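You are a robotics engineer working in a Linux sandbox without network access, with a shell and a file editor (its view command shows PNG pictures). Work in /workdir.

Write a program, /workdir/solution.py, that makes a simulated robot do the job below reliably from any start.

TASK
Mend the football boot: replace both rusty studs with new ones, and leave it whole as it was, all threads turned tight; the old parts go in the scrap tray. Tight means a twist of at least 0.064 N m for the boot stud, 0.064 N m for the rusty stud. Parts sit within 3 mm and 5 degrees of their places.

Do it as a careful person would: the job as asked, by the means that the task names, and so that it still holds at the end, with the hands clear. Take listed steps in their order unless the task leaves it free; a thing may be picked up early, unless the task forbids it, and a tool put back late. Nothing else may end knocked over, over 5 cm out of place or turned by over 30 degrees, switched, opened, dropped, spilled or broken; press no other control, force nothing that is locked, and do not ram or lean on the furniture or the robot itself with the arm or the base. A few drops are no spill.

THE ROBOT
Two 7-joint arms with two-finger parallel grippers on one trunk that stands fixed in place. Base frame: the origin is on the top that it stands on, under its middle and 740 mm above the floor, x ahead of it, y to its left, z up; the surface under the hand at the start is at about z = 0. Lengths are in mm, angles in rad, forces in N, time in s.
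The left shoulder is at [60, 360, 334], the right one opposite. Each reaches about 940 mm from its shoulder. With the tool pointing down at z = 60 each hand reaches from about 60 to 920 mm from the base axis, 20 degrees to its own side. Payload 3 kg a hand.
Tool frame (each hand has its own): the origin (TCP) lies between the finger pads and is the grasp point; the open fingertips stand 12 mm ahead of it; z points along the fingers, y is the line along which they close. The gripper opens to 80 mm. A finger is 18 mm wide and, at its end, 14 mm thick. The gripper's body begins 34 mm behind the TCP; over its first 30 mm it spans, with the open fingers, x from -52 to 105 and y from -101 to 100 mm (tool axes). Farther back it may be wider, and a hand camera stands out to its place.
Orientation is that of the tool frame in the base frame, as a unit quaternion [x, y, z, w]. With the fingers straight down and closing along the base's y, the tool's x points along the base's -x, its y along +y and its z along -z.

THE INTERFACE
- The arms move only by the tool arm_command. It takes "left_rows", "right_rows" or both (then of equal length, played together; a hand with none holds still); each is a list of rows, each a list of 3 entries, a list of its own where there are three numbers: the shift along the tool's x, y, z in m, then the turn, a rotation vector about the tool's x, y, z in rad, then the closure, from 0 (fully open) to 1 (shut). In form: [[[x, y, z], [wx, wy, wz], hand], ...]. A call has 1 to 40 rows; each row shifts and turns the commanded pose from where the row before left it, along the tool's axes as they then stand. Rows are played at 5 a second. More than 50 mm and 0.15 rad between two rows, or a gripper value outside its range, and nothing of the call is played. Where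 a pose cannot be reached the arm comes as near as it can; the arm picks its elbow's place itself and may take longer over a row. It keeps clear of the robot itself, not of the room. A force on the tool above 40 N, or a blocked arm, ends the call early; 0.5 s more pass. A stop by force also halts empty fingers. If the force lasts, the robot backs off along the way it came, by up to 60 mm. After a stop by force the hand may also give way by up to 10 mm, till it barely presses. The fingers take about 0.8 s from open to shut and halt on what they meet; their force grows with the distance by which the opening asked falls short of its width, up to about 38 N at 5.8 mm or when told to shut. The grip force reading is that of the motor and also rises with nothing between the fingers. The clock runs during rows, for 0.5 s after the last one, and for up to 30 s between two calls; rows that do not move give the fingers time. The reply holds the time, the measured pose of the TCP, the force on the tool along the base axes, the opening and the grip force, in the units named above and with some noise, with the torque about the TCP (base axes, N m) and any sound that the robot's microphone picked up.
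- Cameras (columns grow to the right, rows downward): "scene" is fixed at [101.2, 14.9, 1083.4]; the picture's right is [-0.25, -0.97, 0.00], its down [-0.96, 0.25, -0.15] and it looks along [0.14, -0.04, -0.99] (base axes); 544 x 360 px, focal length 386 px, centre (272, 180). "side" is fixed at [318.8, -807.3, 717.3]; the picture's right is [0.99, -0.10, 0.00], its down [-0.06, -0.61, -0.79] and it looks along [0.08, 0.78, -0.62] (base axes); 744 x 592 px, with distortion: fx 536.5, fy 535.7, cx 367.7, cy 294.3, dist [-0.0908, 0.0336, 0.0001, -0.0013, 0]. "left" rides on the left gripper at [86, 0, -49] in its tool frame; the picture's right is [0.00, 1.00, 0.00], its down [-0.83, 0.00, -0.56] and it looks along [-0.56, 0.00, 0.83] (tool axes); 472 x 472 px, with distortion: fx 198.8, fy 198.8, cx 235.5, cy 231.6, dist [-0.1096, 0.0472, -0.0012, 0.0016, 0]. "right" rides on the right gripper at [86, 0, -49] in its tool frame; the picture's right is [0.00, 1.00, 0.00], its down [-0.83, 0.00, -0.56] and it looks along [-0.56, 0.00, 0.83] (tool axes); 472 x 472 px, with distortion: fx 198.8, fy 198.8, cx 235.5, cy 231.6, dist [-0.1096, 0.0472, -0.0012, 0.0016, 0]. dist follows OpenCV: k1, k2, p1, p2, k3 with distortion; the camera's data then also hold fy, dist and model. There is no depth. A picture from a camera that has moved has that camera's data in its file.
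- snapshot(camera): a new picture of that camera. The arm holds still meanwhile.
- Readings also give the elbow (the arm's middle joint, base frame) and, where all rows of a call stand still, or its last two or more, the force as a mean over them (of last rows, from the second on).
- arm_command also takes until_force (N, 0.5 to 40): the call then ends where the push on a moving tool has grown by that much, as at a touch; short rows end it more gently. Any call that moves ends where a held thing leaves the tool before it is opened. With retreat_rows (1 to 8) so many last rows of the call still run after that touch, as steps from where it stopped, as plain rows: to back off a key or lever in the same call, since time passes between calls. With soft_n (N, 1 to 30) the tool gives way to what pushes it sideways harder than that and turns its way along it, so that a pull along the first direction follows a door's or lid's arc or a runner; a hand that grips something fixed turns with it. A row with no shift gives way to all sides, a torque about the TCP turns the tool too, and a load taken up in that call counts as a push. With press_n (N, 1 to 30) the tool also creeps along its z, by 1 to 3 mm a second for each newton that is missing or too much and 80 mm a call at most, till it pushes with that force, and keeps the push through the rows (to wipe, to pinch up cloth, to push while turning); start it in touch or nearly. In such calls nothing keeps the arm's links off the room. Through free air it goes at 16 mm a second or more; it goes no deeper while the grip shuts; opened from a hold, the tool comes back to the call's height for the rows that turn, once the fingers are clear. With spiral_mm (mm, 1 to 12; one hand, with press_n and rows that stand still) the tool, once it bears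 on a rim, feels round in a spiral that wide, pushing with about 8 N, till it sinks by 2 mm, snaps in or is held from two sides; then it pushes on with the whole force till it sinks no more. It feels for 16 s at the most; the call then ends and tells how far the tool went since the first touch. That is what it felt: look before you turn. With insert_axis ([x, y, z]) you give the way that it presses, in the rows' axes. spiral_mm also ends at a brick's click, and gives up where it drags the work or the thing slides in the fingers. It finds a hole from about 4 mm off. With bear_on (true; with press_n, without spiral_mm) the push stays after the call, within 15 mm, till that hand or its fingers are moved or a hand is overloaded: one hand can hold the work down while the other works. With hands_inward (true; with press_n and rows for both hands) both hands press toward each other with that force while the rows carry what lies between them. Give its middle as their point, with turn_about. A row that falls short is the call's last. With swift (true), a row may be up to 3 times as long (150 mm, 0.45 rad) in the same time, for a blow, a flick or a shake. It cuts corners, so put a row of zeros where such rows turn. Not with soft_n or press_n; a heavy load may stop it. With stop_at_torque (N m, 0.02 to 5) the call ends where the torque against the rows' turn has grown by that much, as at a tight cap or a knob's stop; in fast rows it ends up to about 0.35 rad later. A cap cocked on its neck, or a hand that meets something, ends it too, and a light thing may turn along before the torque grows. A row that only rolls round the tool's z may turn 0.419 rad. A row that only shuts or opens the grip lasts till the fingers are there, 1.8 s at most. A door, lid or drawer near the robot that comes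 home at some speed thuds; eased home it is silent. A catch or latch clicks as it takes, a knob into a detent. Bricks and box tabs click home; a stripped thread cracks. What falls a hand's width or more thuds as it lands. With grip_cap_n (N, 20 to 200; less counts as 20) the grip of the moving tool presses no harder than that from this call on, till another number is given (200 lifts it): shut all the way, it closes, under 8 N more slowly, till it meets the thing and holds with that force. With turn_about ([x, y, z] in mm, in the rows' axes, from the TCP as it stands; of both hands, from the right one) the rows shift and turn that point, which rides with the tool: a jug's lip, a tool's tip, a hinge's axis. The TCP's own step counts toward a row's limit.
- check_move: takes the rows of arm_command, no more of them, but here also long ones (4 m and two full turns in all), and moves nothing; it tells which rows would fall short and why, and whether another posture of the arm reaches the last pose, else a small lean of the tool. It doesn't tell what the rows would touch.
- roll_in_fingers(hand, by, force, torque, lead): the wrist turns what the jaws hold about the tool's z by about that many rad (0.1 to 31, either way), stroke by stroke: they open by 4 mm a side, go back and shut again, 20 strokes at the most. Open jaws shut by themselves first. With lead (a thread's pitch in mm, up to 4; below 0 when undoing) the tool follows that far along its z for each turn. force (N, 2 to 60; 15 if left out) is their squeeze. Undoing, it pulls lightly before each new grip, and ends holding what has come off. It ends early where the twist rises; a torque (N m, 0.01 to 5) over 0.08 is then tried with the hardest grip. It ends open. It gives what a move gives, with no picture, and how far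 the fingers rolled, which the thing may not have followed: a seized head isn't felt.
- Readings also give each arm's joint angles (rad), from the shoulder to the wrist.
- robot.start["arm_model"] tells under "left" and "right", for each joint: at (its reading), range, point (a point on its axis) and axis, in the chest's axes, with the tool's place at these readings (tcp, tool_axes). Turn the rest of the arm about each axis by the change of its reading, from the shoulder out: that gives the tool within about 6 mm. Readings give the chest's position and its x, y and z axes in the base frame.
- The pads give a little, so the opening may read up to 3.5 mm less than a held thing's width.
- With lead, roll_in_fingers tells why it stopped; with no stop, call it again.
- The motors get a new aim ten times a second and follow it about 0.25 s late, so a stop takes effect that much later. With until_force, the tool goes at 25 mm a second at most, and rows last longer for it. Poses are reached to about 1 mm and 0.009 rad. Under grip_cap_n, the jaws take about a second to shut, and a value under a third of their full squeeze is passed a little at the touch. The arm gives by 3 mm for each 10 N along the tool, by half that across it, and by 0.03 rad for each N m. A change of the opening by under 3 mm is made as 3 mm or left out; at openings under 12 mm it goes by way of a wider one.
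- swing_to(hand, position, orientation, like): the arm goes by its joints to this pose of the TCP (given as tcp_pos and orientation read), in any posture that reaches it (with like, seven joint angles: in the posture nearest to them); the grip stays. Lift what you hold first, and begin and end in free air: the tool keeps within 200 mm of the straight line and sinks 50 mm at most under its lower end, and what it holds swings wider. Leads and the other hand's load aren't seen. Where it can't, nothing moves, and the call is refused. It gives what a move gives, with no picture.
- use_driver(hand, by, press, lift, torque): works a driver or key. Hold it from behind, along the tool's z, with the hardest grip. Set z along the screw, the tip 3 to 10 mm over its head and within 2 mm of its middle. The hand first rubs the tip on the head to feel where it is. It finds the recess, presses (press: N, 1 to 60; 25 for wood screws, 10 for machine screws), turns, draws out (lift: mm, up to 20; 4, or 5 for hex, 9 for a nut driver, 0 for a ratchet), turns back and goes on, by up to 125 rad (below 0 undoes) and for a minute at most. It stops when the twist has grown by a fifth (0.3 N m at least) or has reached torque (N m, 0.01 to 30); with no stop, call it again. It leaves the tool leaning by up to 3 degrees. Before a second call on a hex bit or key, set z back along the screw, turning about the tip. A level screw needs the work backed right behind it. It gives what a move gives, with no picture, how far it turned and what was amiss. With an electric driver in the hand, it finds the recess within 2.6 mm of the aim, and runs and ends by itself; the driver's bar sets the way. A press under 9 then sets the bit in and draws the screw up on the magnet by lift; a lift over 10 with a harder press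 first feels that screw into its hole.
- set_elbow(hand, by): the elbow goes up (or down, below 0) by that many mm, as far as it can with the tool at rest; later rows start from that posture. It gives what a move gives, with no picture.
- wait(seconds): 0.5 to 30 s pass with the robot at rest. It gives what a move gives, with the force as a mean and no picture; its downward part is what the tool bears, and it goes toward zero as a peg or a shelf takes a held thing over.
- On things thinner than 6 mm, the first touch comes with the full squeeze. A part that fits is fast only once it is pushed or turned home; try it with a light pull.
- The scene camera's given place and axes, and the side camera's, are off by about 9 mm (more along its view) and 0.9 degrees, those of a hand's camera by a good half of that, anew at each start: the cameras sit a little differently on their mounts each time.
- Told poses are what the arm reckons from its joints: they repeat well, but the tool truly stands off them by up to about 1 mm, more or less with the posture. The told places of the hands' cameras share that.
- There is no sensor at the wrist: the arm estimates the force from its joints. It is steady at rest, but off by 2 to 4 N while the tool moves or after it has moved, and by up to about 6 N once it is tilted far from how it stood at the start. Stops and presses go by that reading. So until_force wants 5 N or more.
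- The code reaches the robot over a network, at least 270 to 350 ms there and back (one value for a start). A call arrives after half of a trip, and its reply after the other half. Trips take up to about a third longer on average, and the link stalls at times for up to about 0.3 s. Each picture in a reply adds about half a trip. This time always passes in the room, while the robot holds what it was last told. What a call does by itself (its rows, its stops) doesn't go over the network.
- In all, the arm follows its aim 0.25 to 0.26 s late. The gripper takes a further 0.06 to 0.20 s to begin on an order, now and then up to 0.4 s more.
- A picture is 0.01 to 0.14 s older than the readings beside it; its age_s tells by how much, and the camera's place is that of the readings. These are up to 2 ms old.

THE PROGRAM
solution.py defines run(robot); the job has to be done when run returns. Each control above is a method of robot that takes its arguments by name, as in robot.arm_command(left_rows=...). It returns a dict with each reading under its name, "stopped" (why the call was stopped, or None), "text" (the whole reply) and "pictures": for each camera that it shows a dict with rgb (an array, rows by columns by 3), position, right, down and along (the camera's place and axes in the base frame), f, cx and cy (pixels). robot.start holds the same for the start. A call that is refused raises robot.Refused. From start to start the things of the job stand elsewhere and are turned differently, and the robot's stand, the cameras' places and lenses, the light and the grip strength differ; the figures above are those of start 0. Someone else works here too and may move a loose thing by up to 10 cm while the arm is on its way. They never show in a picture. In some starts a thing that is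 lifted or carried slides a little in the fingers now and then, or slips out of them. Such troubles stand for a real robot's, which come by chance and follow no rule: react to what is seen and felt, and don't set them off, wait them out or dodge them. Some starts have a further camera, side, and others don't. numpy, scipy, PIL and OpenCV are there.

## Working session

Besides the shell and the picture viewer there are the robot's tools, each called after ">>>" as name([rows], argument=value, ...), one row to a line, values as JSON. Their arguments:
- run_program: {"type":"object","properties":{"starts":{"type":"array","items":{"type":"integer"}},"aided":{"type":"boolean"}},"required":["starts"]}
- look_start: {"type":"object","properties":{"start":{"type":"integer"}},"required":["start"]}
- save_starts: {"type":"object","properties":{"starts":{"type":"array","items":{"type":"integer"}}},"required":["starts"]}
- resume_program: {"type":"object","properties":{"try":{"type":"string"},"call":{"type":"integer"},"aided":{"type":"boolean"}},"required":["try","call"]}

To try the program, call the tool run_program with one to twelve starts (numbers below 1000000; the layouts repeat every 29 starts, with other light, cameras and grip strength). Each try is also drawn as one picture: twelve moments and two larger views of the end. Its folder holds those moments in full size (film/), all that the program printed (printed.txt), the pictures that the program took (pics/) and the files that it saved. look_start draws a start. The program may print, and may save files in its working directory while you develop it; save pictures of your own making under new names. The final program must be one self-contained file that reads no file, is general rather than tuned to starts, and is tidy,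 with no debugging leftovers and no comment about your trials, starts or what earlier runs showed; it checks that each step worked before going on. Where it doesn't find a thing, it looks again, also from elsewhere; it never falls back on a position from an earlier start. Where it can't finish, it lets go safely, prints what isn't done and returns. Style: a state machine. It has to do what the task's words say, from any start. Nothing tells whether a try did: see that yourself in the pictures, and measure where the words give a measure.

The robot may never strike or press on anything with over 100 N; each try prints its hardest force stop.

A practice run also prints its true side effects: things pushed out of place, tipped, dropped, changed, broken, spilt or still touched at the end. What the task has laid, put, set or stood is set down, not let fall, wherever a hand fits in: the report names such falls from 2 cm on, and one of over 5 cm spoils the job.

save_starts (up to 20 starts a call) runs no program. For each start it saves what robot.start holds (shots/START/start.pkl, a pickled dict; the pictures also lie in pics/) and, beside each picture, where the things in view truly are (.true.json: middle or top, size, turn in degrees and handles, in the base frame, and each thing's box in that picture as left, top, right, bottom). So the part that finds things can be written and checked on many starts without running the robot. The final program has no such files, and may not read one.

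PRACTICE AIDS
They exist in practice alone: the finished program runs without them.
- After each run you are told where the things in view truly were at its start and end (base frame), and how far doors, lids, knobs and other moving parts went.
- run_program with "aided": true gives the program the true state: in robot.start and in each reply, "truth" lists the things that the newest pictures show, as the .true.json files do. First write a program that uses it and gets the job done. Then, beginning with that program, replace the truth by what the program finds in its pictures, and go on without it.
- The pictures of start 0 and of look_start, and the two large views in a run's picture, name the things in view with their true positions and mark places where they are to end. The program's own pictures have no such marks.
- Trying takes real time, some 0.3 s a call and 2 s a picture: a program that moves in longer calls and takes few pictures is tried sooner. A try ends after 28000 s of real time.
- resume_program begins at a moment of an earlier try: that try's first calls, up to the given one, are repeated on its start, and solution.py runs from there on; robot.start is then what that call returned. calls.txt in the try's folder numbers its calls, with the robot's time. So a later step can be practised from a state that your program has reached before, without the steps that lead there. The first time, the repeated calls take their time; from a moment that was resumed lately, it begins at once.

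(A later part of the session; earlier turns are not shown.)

View /workdir/tmp/m.png

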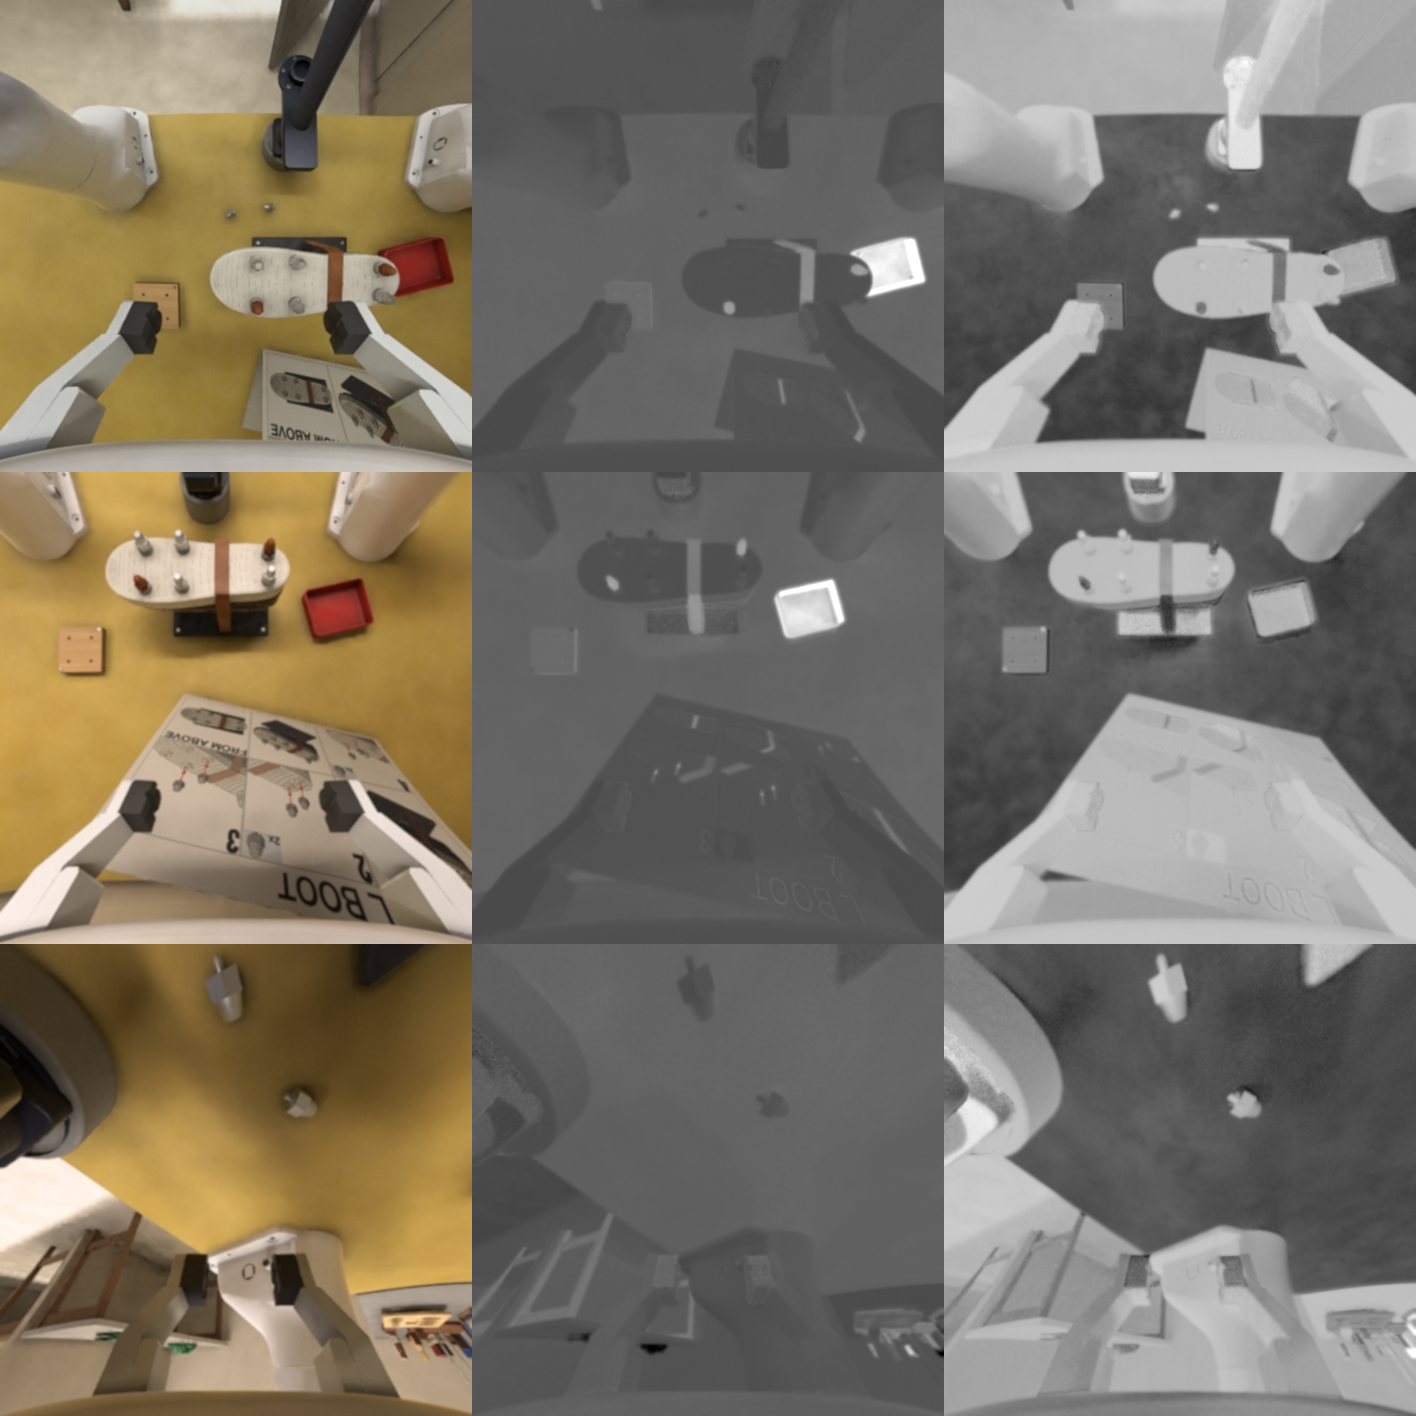

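```bash
cd /workdir; ls; wc -l src/*.py dev/*.py; cat src/a_head.py src/b_arm.py
```

```text
dev
pics
runs
shots
solution.py
src
start0
tmp
   61 src/a_head.py
  223 src/b_arm.py
  151 src/c_plan.py
  147 src/d_things.py
  119 src/e_body.py
   96 src/f_view.py
   51 dev/base.py
   19 dev/e1.py
   18 dev/e10.py
    8 dev/e11.py
   10 dev/e12.py
    6 dev/e13.py
   32 dev/e14.py
   22 dev/e15.py
   30 dev/e2.py
   37 dev/e3.py
   19 dev/e4.py
   37 dev/e5.py
   19 dev/e6.py
   29 dev/e7.py
   13 dev/e8.py
   15 dev/e9.py
   28 dev/env.py
   55 dev/kin.py
    6 dev/l0.py
   12 dev/layouts.py
   40 dev/log.py
   14 dev/mont.py
   19 dev/rect.py
   19 dev/truth.py
    5 dev/util.py
 1360 total
"""Mend a football boot: the rusty studs go into the scrap tray, new ones are screwed in.

Lengths are in mm, angles in rad unless a name says degrees, all in the base frame.
A pose is a pair (position, 3 x 3 matrix whose columns are the axes).
"""
from dataclasses import dataclass, field
from itertools import product

import cv2
import numpy as np
from scipy import ndimage, optimize
from scipy.spatial.transform import Rotation

HANDS = ("right", "left")
UP = np.array([0.0, 0.0, 1.0])
STILL = ((0, 0, 0), (0, 0, 0))


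class Trouble(Exception):
    """A step did not work out."""


# ---------------------------------------------------------------- geometry

def norm(v):
    return np.linalg.norm(v, axis=-1)


def unit(v):
    v = np.asarray(v, float)
    return v / norm(v)[..., None]


def heading(angle):
    return np.array([np.cos(angle), np.sin(angle), 0.0])


def bearing(v):
    return np.arctan2(v[1], v[0])


def turn(axis, angle):
    """Rotation matrices about the x (0), y (1) or z (2) axis."""
    i, j = (axis + 1) % 3, (axis + 2) % 3
    m = np.zeros(np.shape(angle) + (3, 3))
    m[..., axis, axis] = 1
    m[..., i, i] = m[..., j, j] = np.cos(angle)
    m[..., j, i] = np.sin(angle)
    m[..., i, j] = -np.sin(angle)
    return m


def tool_axes(yaw, tilt_deg=0.0, lean_deg=0.0):
    """Fingers down with the camera toward yaw; a tilt lifts the camera, a lean lifts a finger."""
    return turn(2, yaw) @ turn(0, np.radians(lean_deg)) @ turn(1, -np.radians(tilt_deg)) @ np.diag([1.0, -1.0, -1.0])


def grid(*ranges):
    return np.array(list(product(*ranges)), float)


# ---------------------------------------------------------------- the arms
# The left arm is the mirror image of the right one, with the same joint readings.

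MIRROR = {"right": np.array([1.0, 1.0, 1.0]), "left": np.array([1.0, -1.0, 1.0])}
SHOULDER = np.array([60.0, -360.0, 334.0])
TO_ELBOW, TO_WRIST, TO_TCP = np.array([[82.5, 0, 316], [-82.5, 0, 384], [-88, 0, 207]])
JOINT_LOW = np.array([-2.862, -1.727, -2.862, 0.105, -2.862, -0.575, -3.647])
JOINT_HIGH = np.array([2.862, 1.727, 2.862, 3.036, 2.862, 3.124, 2.076])
# Resting postures, high over the bench; they differ in where the bulges of the shoulder point.
PARKED = np.array([(a, -0.3, -a, 1.65, 0.0, 1.6, -0.78) for a in (0.0, 0.75, 1.5, -0.75)])

# Balls that cover the links: link, centre in the link's frame, radius.
LINK_BALLS = np.array([
    (0, 0, -80, 0, 58), (0, 0, -30, 0, 60), (0, 0, -10, -60, 60), (0, 0, 0, -110, 60), (0, 0, 0, -170, 58),
    (1, 0, 30, 0, 60), (1, 0, 80, 0, 58), (1, 0, 20, 60, 62), (1, 0, 0, 115, 62), (1, 0, 0, 170, 60),
    (2, 0, 0, 216, 60), (2, 25, 15, 265, 58), (2, 80, 65, 316, 56), (2, 80, 20, 316, 56),
    (3, 0, -20, 0, 56), (3, 0, -65, 0, 56), (3, -55, -15, 50, 58), (3, -80, 0, 100, 60),
    (4, 0, 0, -225, 60), (4, 0, 45, -180, 52), (4, 0, 75, -140, 38), (4, 0, 85, -100, 38),
    (4, 0, 90, -55, 42), (4, 0, 80, 0, 52), (4, 0, 50, 0, 55),
    (5, 0, 0, 0, 56), (5, -45, 0, -5, 55), (5, -88, 0, -35, 50), (5, -88, 0, 12, 48)], float)
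COLUMN, FOREARM, MOVING = slice(0, 10), slice(16, 22), slice(7, None)


def other_hand(hand):
    return HANDS[1 - HANDS.index(hand)]


def link_frames(q):
    """Origins and axes of the right arm's seven links; the last one is the tool."""
    q = np.asarray(q, float)
    pos, rot = np.broadcast_to(SHOULDER, q.shape[:-1] + (3,)), np.eye(3)
    origins, axes = [], []
    for j, step in enumerate((None, None, None, TO_ELBOW, TO_WRIST, None, TO_TCP)):
        if step is not None:
            pos = pos + rot @ step
        rot = rot @ turn(1 if j % 2 else 2, q[..., j])
        origins.append(pos)
        axes.append(rot)
    return np.stack(origins, -2), np.stack(axes, -3)


def mirrored(hand, pos, rot):
    m = MIRROR[hand]
    return pos * m, rot * m[:, None] * m


def tool_pose(hand, q):
    origins, axes = link_frames(q)
    return mirrored(hand, origins[..., 6, :], axes[..., 6, :, :])


def link_balls(hand, q):
    origins, axes = link_frames(q)
    link = LINK_BALLS[:, 0].astype(int)
    centres = origins[..., link, :] + np.einsum("...nij,nj->...ni", axes[..., link, :, :], LINK_BALLS[:, 1:4])
    return centres * MIRROR[hand]


def postures(hand, pos, rot, count=48):
    """All joint angles that give this tool pose, for a range of angles of the last joint."""
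    pos, rot = mirrored(hand, pos, rot)
    q7 = np.linspace(JOINT_LOW[6], JOINT_HIGH[6], count)
    rot6 = rot @ turn(2, -q7)
    span = pos - rot6 @ TO_TCP - SHOULDER
    a, b = norm(TO_ELBOW), norm(TO_WRIST)
    found = []
    with np.errstate(invalid="ignore"):
        q4 = np.arccos((norm(span) ** 2 - a * a - b * b) / (2 * a * b)) + np.arccos(TO_ELBOW @ TO_WRIST / (a * b))
        span4 = turn(1, -q4) @ TO_ELBOW + TO_WRIST
        span6 = np.einsum("nji,nj->ni", rot6, span)
        for wrist, shoulder in product((1, -1), repeat=2):
            q6 = np.arctan2(-span6[:, 0], span6[:, 2]) + wrist * np.arccos(span4[:, 2] / norm(span6[:, ::2]))
            span5 = np.einsum("nij,nj->ni", turn(1, q6), span6) * np.sign(span4[:, :1])
            q5 = np.arctan2(-span5[:, 1], span5[:, 0])
            rot3 = rot6 @ turn(1, -q6) @ turn(2, -q5) @ turn(1, -q4)
            q1 = np.arctan2(shoulder * rot3[:, 1, 2], shoulder * rot3[:, 0, 2])
            q2 = shoulder * np.arccos(np.clip(rot3[:, 2, 2], -1, 1))
            q3 = np.arctan2(shoulder * rot3[:, 2, 1], -shoulder * rot3[:, 2, 0])
            found.append(np.stack([q1, q2, q3, q4, q5, (q6 + 1.5) % (2 * np.pi) - 1.5, q7], -1))
    q = np.concatenate(found)
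    return q[joint_room(q) > 0]


def joint_room(q):
    return np.minimum(q - JOINT_LOW, JOINT_HIGH - q).min(-1)


def follow(hand, q, pos, rot):
    """The postures that the postures q pass into when the tool moves to a pose near by, and the miss."""
    pos, rot = mirrored(hand, pos, rot)
    for _ in range(4):
        origins, axes = link_frames(q)
        hinge = np.stack([axes[:, j, :, 1 if j % 2 else 2] for j in range(7)], 1)
        jacobian = np.concatenate([np.cross(hinge, origins[:, 6:] - origins), 300 * hinge], 2)
        twist = Rotation.from_matrix(rot @ axes[:, 6].transpose(0, 2, 1)).as_rotvec()
        miss = np.concatenate([pos - origins[:, 6], 300 * twist], 1)
        normal = jacobian.transpose(0, 2, 1) @ jacobian + 25 * np.eye(6)
        q = q + (jacobian @ np.linalg.solve(normal, miss[..., None]))[..., 0]
    return q, norm(miss)


def balls(points, radius):
    return np.column_stack([points, np.full(len(points), float(radius))])


def finger_balls(opening):
    """Balls (x, y, z, radius) that cover the two fingers, in the tool frame."""
    tip = balls(grid((-8, 0, 8), (1, 7, 13), (11, 2, -6)), 1)
    shank = balls(np.array([(x, y, z) for x in (-4, 4) for y, z in ((11, -12), (16, -21), (20, -30))]), 7)
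    one = np.vstack([tip, shank]) + [0, opening / 2, 0, 0]
    return np.vstack([one, one * [1, -1, 1, 1]])


HAND_BALLS = np.vstack([
    balls(grid((-10, 10), np.linspace(-90, 90, 11), (-46,)), 12),
    balls(grid((-13, 13), np.linspace(-88, 88, 9), (-68, -97)), 16),
    balls(grid((-46,), (-13, 0, 13), (-52, -65, -78)), 6.5),
    balls(np.array([(x, y, z) for y in (-9, 9) for x, z in ((82, -65), (94, -55), (106, -69), (93, -79))]), 5),
    [(93, 0, -67, 14), (65, 0, -80, 8), (45, 0, -88, 8), (0, 0, -130, 46), (0, 0, -165, 46),
     (0, -62, -138, 32), (0, 70, -118, 12), (0, 96, -112, 14)]])


# ---------------------------------------------------------------- obstacles

@dataclass
class Prism:
    """A box whose edges along its own z axis are rounded."""
    centre: np.ndarray
    half: tuple
    radius: float = 0.0
    axes: np.ndarray = field(default_factory=lambda: np.eye(3))

    def distance(self, points):
        d = np.abs((points - self.centre) @ self.axes) - self.half
        x, y, z = d[..., 0] + self.radius, d[..., 1] + self.radius, d[..., 2]
        side = np.hypot(np.maximum(x, 0), np.maximum(y, 0)) + np.minimum(np.maximum(x, y), 0) - self.radius
        return np.hypot(np.maximum(side, 0), np.maximum(z, 0)) + np.minimum(np.maximum(side, z), 0)


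def prism(xs, ys, zs, radius=0.0, at=(0, 0, 0), axes=np.eye(3)):
    """The prism between these limits, in a frame with origin at and these axes."""
    limits = np.array([xs, ys, zs], float)
    return Prism(at + axes @ limits.mean(1), tuple(np.diff(limits)[:, 0] / 2), radius, axes)


def post(at, radius, top):
    return prism((-radius, radius), (-radius, radius), (0, top), radius, at=np.array([at[0], at[1], 0]))


ROBOT_FIXED = [
    post((0, 0), 50, 48), post((0, 0), 38, 95), prism((-100, 64), (-21, 21), (95, 101), 4),
    prism((-21, 21), (-20, 20), (0, 1000), 15, at=np.array([-10, 0, 104]), axes=turn(1, -0.18)),
    *[part for y in (-360, 360) for part in (
        prism((-75, 128), (y - 68, y + 68), (0, 145), 60), prism((-95, 135), (y - 97, y + 97), (0, 22), 45))]]


class Room:
    """What one arm has to keep clear of: the bench, prisms, the other arm and itself."""
    NEEDED = {"fingers": 1.0, "hand": 6.0, "arm": 18.0, "robot": 12.0}

    def __init__(self, hand, prisms, other_q):
        self.hand, self.prisms, self.other_q = hand, prisms, other_q
        other = other_hand(hand)
        pos, rot = tool_pose(other, other_q)
        tool = np.array([(0, y, -60, 55) for y in (-60, 0, 60)] + [(0, y, 0, 35) for y in (-35, 35)]
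                        + [(85, 0, -67, 30), (0, 0, -140, 70)], float)
        self.other = np.vstack([np.column_stack([link_balls(other, other_q), LINK_BALLS[:, 4]]),
                                np.column_stack([pos + tool[:, :3] @ rot.T, tool[:, 3]])])

    @staticmethod
    def _gap(prisms, centres, radii, far=60.0):
        middle = centres.mean(-2)
        extent = (norm(centres - middle[:, None]) + radii).max(-1)
        gap = np.full(len(centres), far)
        for p in prisms:
            near = p.distance(middle) - extent < far
            if near.any():
                gap[near] = np.minimum(gap[near], (p.distance(centres[near]) - radii).min(-1))
        return gap

    @staticmethod
    def _ball_gap(centres, radii, others, other_radii):
        square = ((centres ** 2).sum(-1)[..., None] + (others ** 2).sum(-1)[..., None, :]
                  - 2 * centres @ others.swapaxes(-1, -2))
        return (np.sqrt(np.maximum(square, 0)) - radii[:, None] - other_radii).min((-1, -2))

    def _placed(self, shape, pos, rot):
        return pos[:, None] + (shape[:, :3] * MIRROR[self.hand]) @ rot.swapaxes(-1, -2), shape[:, 3]

    def _part_room(self, part, centres, radii):
        robot = np.minimum(self._gap(ROBOT_FIXED, centres, radii),
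                           self._ball_gap(centres, radii, self.other[:, :3], self.other[:, 3]))
        return np.minimum(self._gap(self.prisms, centres, radii) - self.NEEDED[part], robot - self.NEEDED["robot"])

    def tool_room(self, pos, rot, opening):
        """Clearance beyond what is needed, for many tool poses. The bench top counts only where it is too near."""
        room = np.full(len(pos), np.inf)
        for part, shape in (("fingers", finger_balls(opening)), ("hand", HAND_BALLS)):
            centres, radii = self._placed(shape, pos, rot)
            above = (centres[..., 2] - radii).min(-1) - self.NEEDED[part]
            room = np.minimum.reduce([room, np.where(above < 0, above, np.inf), self._part_room(part, centres, radii)])
        return room

    def arm_room(self, q):
        """Clearance of the links beyond what is needed, for many postures."""
        links, radii = link_balls(self.hand, q), LINK_BALLS[:, 4]
        hand, hand_radii = self._placed(HAND_BALLS, *tool_pose(self.hand, q))
        own = np.minimum.reduce([
            self._ball_gap(hand, hand_radii, links[:, COLUMN], radii[COLUMN]),
            self._ball_gap(links[:, -8:], radii[-8:], links[:, COLUMN], radii[COLUMN]),
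            self._ball_gap(hand[:, :-5], hand_radii[:-5], links[:, FOREARM], radii[FOREARM])])
        above = (links[:, MOVING, 2] - radii[MOVING]).min(-1) - self.NEEDED["arm"]
        return np.minimum.reduce([own - self.NEEDED["robot"], above,
                                  self._part_room("arm", links[:, MOVING], radii[MOVING])])

    def air(self, q, opening):
        """How freely these postures may be passed through at speed."""
        pos, rot = tool_pose(self.hand, q)
        hand, radii = self._placed(np.vstack([finger_balls(opening), HAND_BALLS]), pos, rot)
        above = (hand[..., 2] - radii).min(-1) - 15
        return np.minimum.reduce([self.tool_room(pos, rot, opening), above, self.arm_room(q) + 12])
```

```bash
cd /workdir; cat src/c_plan.py src/d_things.py
```

```text
# ---------------------------------------------------------------- planning

FREE_AIR = 20.0
STEP = 12.0
STEPS = STEP * unit([d for d in grid((-1, 0, 1), (-1, 0, 1), (0, 1, 2)) if d.any() and tuple(d) != (0, 0, 2)])


@dataclass
class Goal:
    """A tool pose to work at; it is left along way_out for the first part of its standoff."""
    pos: np.ndarray
    rot: np.ndarray
    cost: float = 0.0
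    opening: float = 30.0
    way_out: np.ndarray = field(default_factory=UP.copy)
    standoff: float = 48.0
    note: object = None


@dataclass
class Approach:
    """A path of tool poses from free air to a goal, and the posture in which to begin it."""
    room: Room
    goal: Goal
    path: list
    q: np.ndarray
    cost: float


def shortage(room, wanted):
    """A cost that grows as the room shrinks, and is infinite where there is none."""
    return np.where(room < 0, np.inf, 3 * np.clip(1 - room / wanted, 0, None) ** 2)


def strain(room, q):
    return shortage(room.arm_room(q), 35) + 1.3 * shortage(joint_room(q) - 0.05, 0.3)


def escape(room, goal, q):
    """Steps from the goal into free air, each toward the most clearance; None if there is no way."""
    pos, rot, last = goal.pos, goal.rot, goal.way_out
    path, worst = [(pos, rot)], 0.0
    while len(path) < 28:
        gone = norm(pos - goal.pos)
        if gone > goal.standoff - 1 and room.air(q[None], goal.opening)[0] > FREE_AIR:
            return Approach(room, goal, path[::-1], q, worst + 0.02 * len(path))
        steps, rots, effort = [STEP * last], [rot], [0.0]
        if len(path) > 2:
            turns = [turn(axis, angle) @ rot for axis in range(3) for angle in (-0.07, 0.07)]
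            steps = np.vstack([steps * 7, STEPS])
            rots = rots + turns + [rot] * len(STEPS)
            effort = (np.r_[0, [0.12] * 6, [0] * len(STEPS)] + 0.2 * (1 - steps @ last / STEP)
                      + 0.5 * (1 - steps[:, 2] / STEP))
        places, rots = pos + np.array(steps), np.array(rots)
        qs, miss = follow(room.hand, np.tile(q, (len(rots), 1)), places, rots)
        cost = shortage(room.tool_room(places, rots, goal.opening), 16) + strain(room, qs)
        cost[(miss > 1) | (norm(places - goal.pos) < gone + 3)] = np.inf
        best = np.argmin(cost + effort)
        if not np.isfinite(cost[best]):
            return None
        last, pos, rot, q = unit(steps[best]), places[best], rots[best], qs[best]
        path.append((pos, rot))
        worst = max(worst, cost[best])
    return None


def footholds(room, goals, q_now, count):
    """The most promising goals that this arm can stand at, as (least cost, own cost, goal, posture)."""
    tight = np.zeros(len(goals))
    for opening in {goal.opening for goal in goals}:
        some = [i for i, goal in enumerate(goals) if goal.opening == opening]
        for batch in np.array_split(some, len(some) // 200 + 1):
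            pos, rot = np.array([goals[i].pos for i in batch]), np.array([goals[i].rot for i in batch])
            tight[batch] = shortage(room.tool_room(pos, rot, opening), 16)
    found = []
    for i in np.argsort(tight + [goal.cost for goal in goals]):
        if len(found) >= count or not np.isfinite(tight[i]):
            break
        q = postures(room.hand, goals[i].pos, goals[i].rot)
        q = q[joint_room(q) > 0.06]
        if len(q):
            own = goals[i].cost + 0.25 * np.abs(q[:, 2]) + 0.1 * np.abs(q[:, 4]) + 0.1 * np.abs(q - q_now).max(-1)
            least = own + tight[i] + strain(room, q)
            best = least.argmin()
            if np.isfinite(least[best]):
                found.append((least[best], own[best], goals[i], q[best]))
    return found


def approaches(rooms, goals, q_now, count=3):
    """The best few ways to any of the goals; rooms holds (room, extra cost), q_now each hand's posture."""
    holds = [(least + extra, own + extra, room, goal, q) for room, extra in rooms
             for least, own, goal, q in footholds(room, goals, q_now[room.hand], 40)]
    found = []
    for tried, (least, own, room, goal, q) in enumerate(sorted(holds, key=lambda hold: hold[0])):
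        if len(found) >= count and (least > found[0].cost - 0.3 or tried > 15):
            break
        approach = escape(room, goal, q)
        if approach:
            approach.cost = max(least, approach.cost + own)
            found = sorted(found + [approach], key=lambda a: a.cost)
    return found


def ways_to(goals, prisms, hands, q_now):
    """Approaches in the order in which to try them. The idle arm rests in whichever posture leaves most room."""
    found = approaches([(Room(hand, prisms, PARKED[0]), 0.0) for hand in hands], goals, q_now)
    if not found or found[0].cost > 4:
        found += approaches([(Room(hand, prisms, q), 0.3) for hand in hands for q in PARKED[1:]], goals, q_now)
    return sorted(found, key=lambda approach: approach.cost)


def route(room, q_from, q_to, opening):
    """Postures to pass through, joined by straight lines of the joints in free air; None if there are none."""
    def line(a, b):
        return np.linspace(a, b, int(np.abs(b - a).max() / 0.06) + 3)

    def free(a, b):
        q = line(a, b)
        needed = np.minimum(FREE_AIR, leeway + 30 * np.abs(q - q_from).max(-1))
        return all((room.air(q[part], opening) >= needed[part]).all() for part in (slice(2, None, 5), slice(None)))

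    def detour(a, b):
        if free(a, b):
            return [b]
        random = np.random.default_rng(0)
        pull, share = random.uniform(0, 0.8, (400, 1)), random.uniform(0.1, 0.9, (400, 1))
        vias = (a + share * (b - a)) * (1 - pull) + pull * PARKED[0] + random.normal(0, 0.25, (400, 7))
        vias = vias[joint_room(vias) > 0.15]
        vias = vias[room.air(vias, opening) > FREE_AIR + 10]
        vias = vias[np.argsort(norm(vias - a) + norm(vias - b))[:60]]
        return next(([via, b] for via in vias if free(a, via) and free(via, b)), None)

    def split(a, b):
        """Pieces so short that the tool stays near the straight line in each."""
        pos = tool_pose(room.hand, line(a, b))[0]
        bulge = norm(pos - np.linspace(pos[0], pos[-1], len(pos))).max()
        if bulge < 90 and pos[:, 2].min() > min(pos[0, 2], pos[-1, 2]) - 25:
            return [b]
        return split(a, (a + b) / 2) + split((a + b) / 2, b)

    leeway = room.air(q_from[None], opening)[0] - 3
    path = detour(q_from, q_to)
    if path is None:
        first, second = detour(q_from, PARKED[0]), detour(PARKED[0], q_to)
        if first is None or second is None:
            return None
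        path = first + second
    return [q for a, b in zip([q_from] + path, path) for q in split(a, b)]


# ---------------------------------------------------------------- the things of the job

# A stud's frame: the origin is in the middle of the face that bears on the boot, z points to its tip,
# and x to a corner of its hexagon.
THREAD, HEX, HEAD = 6.0, 8.0, 19.0
FLATS, CORNERS, THREAD_RADIUS, CONE_RADII = 16.0, 18.5, 2.5, (7.6, 4.0)

# The boot's frame: the origin is on the bench under its middle, x points to the heel.
SOLE_Z, SEAT_Z, PLATE_Z = 136.0, 143.2, 12.0
SEATS = np.array([(-74, -30), (-74, 30), (-18, -30), (-18, 31), (108, -20), (108, 20)], float)
BLOCK_SIZE, BLOCK_Z = 95.0, 16.0
TRAY_SIZE, TRAY_FLOOR_Z, TRAY_RIM_Z = (124.0, 94.0), 4.0, 28.0
LEAFLET_WIDTH, LEAFLET_DEPTH, LEAFLET_Z = 420.0, 193.0, 265.0


@dataclass
class Place:
    """Where a thing stands on the bench, and how it is turned."""
    pos: np.ndarray
    yaw: float

    @property
    def axes(self):
        return turn(2, self.yaw)

    def point(self, x, y, z=0.0):
        return self.pos + self.axes @ np.array([x, y, z], float)

    def prism(self, xs, ys, zs, radius=0.0):
        return prism(xs, ys, zs, radius, self.pos, self.axes)


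@dataclass
class Stud:
    pos: np.ndarray
    rot: np.ndarray
    rusty: bool = False

    @property
    def axis(self):
        return self.rot[:, 2]

    @property
    def middle(self):
        return self.pos + self.axis * (HEAD - THREAD) / 2

    def prism(self):
        return prism((-9.3, 9.3), (-9.3, 9.3), (-THREAD, HEAD), 9.3, self.pos, self.rot)


def boot_prisms(boot):
    """Sole, toe cap, instep, heel, strap, and the stand's post and plate."""
    return [boot.prism((-138, 25), (-51, 51), (104, SOLE_Z + 1), 40),
            boot.prism((-125, 25), (-45, 45), (86, 105), 38),
            boot.prism((-80, 25), (-40, 40), (70, 87), 38),
            boot.prism((-30, 139), (-41, 41), (42, SOLE_Z + 1), 34),
            boot.prism((26, 54), (-48, 48), (0, SOLE_Z + 3)),
            boot.prism((50, 115), (-25, 25), (0, 60), 20),
            boot.prism((-56, 136), (-57, 57), (0, PLATE_Z))]


def block_prisms(block):
    half = BLOCK_SIZE / 2
    return [block.prism((-half, half), (-half, half), (0, BLOCK_Z))]


def tray_prisms(tray):
    a, b = np.array(TRAY_SIZE) / 2 + 4
    return [tray.prism(xs, ys, (0, TRAY_RIM_Z)) for s in (-1, 1) for xs, ys in (
        (sorted((s * a, s * (a - 9))), (-b, b)), ((-a, a), sorted((s * b, s * (b - 9)))))]


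def leaflet_prisms(leaflet):
    """The leaflet's place is the middle of its lower edge; it leans back along x."""
    half = LEAFLET_WIDTH / 2 + 15
    slope = leaflet.axes @ turn(1, -np.arctan2(LEAFLET_Z, LEAFLET_DEPTH))
    return [prism((-5, np.hypot(LEAFLET_Z, LEAFLET_DEPTH) + 5), (-half, half), (-200, 12), 0, leaflet.pos, slope)]


def wall_prisms(back, front, right, left):
    """The arms stay over the bench, since a wall may stand at any of its edges but the one behind the robot."""
    wide, high = (-2000, 2000), (0, 2000)
    return [prism((front, 2000), wide, high), prism((-2000, min(back, -330)), wide, high),
            prism(wide, (left, 2000), high), prism(wide, (-2000, right), high)]


# ---------------------------------------------------------------- grasps and views

CAMERA_AT = np.array([86.0, 0.0, -49.0])
TIP_AHEAD, FINGER_HALF = 12.0, 9.0
YAWS = np.radians(np.arange(0, 360, 15))


def tip_drop(rot, opening):
    """How far the lowest corner of the fingers lies under the TCP."""
    return -(rot[2, 2] * TIP_AHEAD) + abs(rot[2, 0]) * FINGER_HALF + abs(rot[2, 1]) * (opening / 2 + 14)


def ways_out(rot):
    back = -rot[:, 2]
    return [(UP, 0.0)] if back[2] > 0.99 else [(UP, 0.0), (back, 0.2)]


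def fitting_grasps(stud, floor):
    """Grasps of a lying stud by its hexagon that leave the thread free and the camera in line with its tip."""
    goals = []
    for tilt, cost in ((30, 0.0), (22, 1.0)):
        rot = tool_axes(bearing(stud.axis), -tilt)
        lead = TIP_AHEAD * np.sin(np.radians(tilt)) + FINGER_HALF * np.cos(np.radians(tilt))
        pos = stud.pos + stud.axis * (lead - 1.0)
        pos[2] = floor + 1.5 + tip_drop(rot, 0)
        goals += [Goal(pos, rot, cost + extra, 30.0, way) for way, extra in ways_out(rot)]
    return goals


def fetching_grasps(stud, floor):
    """Any grasps by which a loose stud can be taken elsewhere. Across its hexagon is best; where room is
    short the hand stands off to a side, and a finger sweeps the stud to the middle."""
    goals = []
    lying = abs(stud.axis[2]) < 0.7
    for angle, tilt, lean, aside in product(YAWS, (0, 10, -10, 20, -20, -28, 33, 45), (0, 7, -7), (0, 20, -20)):
        if aside and lean:
            continue
        across = abs(np.sin(angle)) if lying else 0.0
        opening = (28.0 if across < 0.4 else 35.0) + 2 * abs(aside)
        rot = tool_axes(bearing(stud.axis if lying else stud.rot[:, 0]) + angle, tilt, lean)
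        pos = stud.middle - 5 * rot[:, 2] + aside * rot[:, 1]
        pos[2] = floor + 1.5 + tip_drop(rot, opening)
        cost = (1.5 * across + 1.5 * abs(np.sin(2 * angle)) * lying + abs(tilt) / 60 + abs(lean) / 4
                + abs(aside) / 12)
        goals += [Goal(pos, rot, cost + extra, opening, way) for way, extra in ways_out(rot)]
    return goals


def looks_at(target, prisms, distances):
    """Poses from which the hand camera has a clear view of the target, a little beyond the fingers."""
    goals = []
    for (rank, distance), yaw, slant, tilt in product(enumerate(distances), YAWS[::2], (0, 15, 30, -15), (30, 10, -10)):
        sight = turn(2, yaw) @ turn(1, np.radians(slant)) @ UP
        ray = target + np.arange(25, distance, 12)[:, None] * sight
        if all(p.distance(ray).min() > 8 for p in prisms):
            rot = tool_axes(yaw, tilt - slant)
            cost = 0.7 * rank + abs(slant) / 25 + (30 - tilt) / 50
            goals.append(Goal(target + distance * sight - rot @ CAMERA_AT, rot, cost, standoff=0))
    return goals
```

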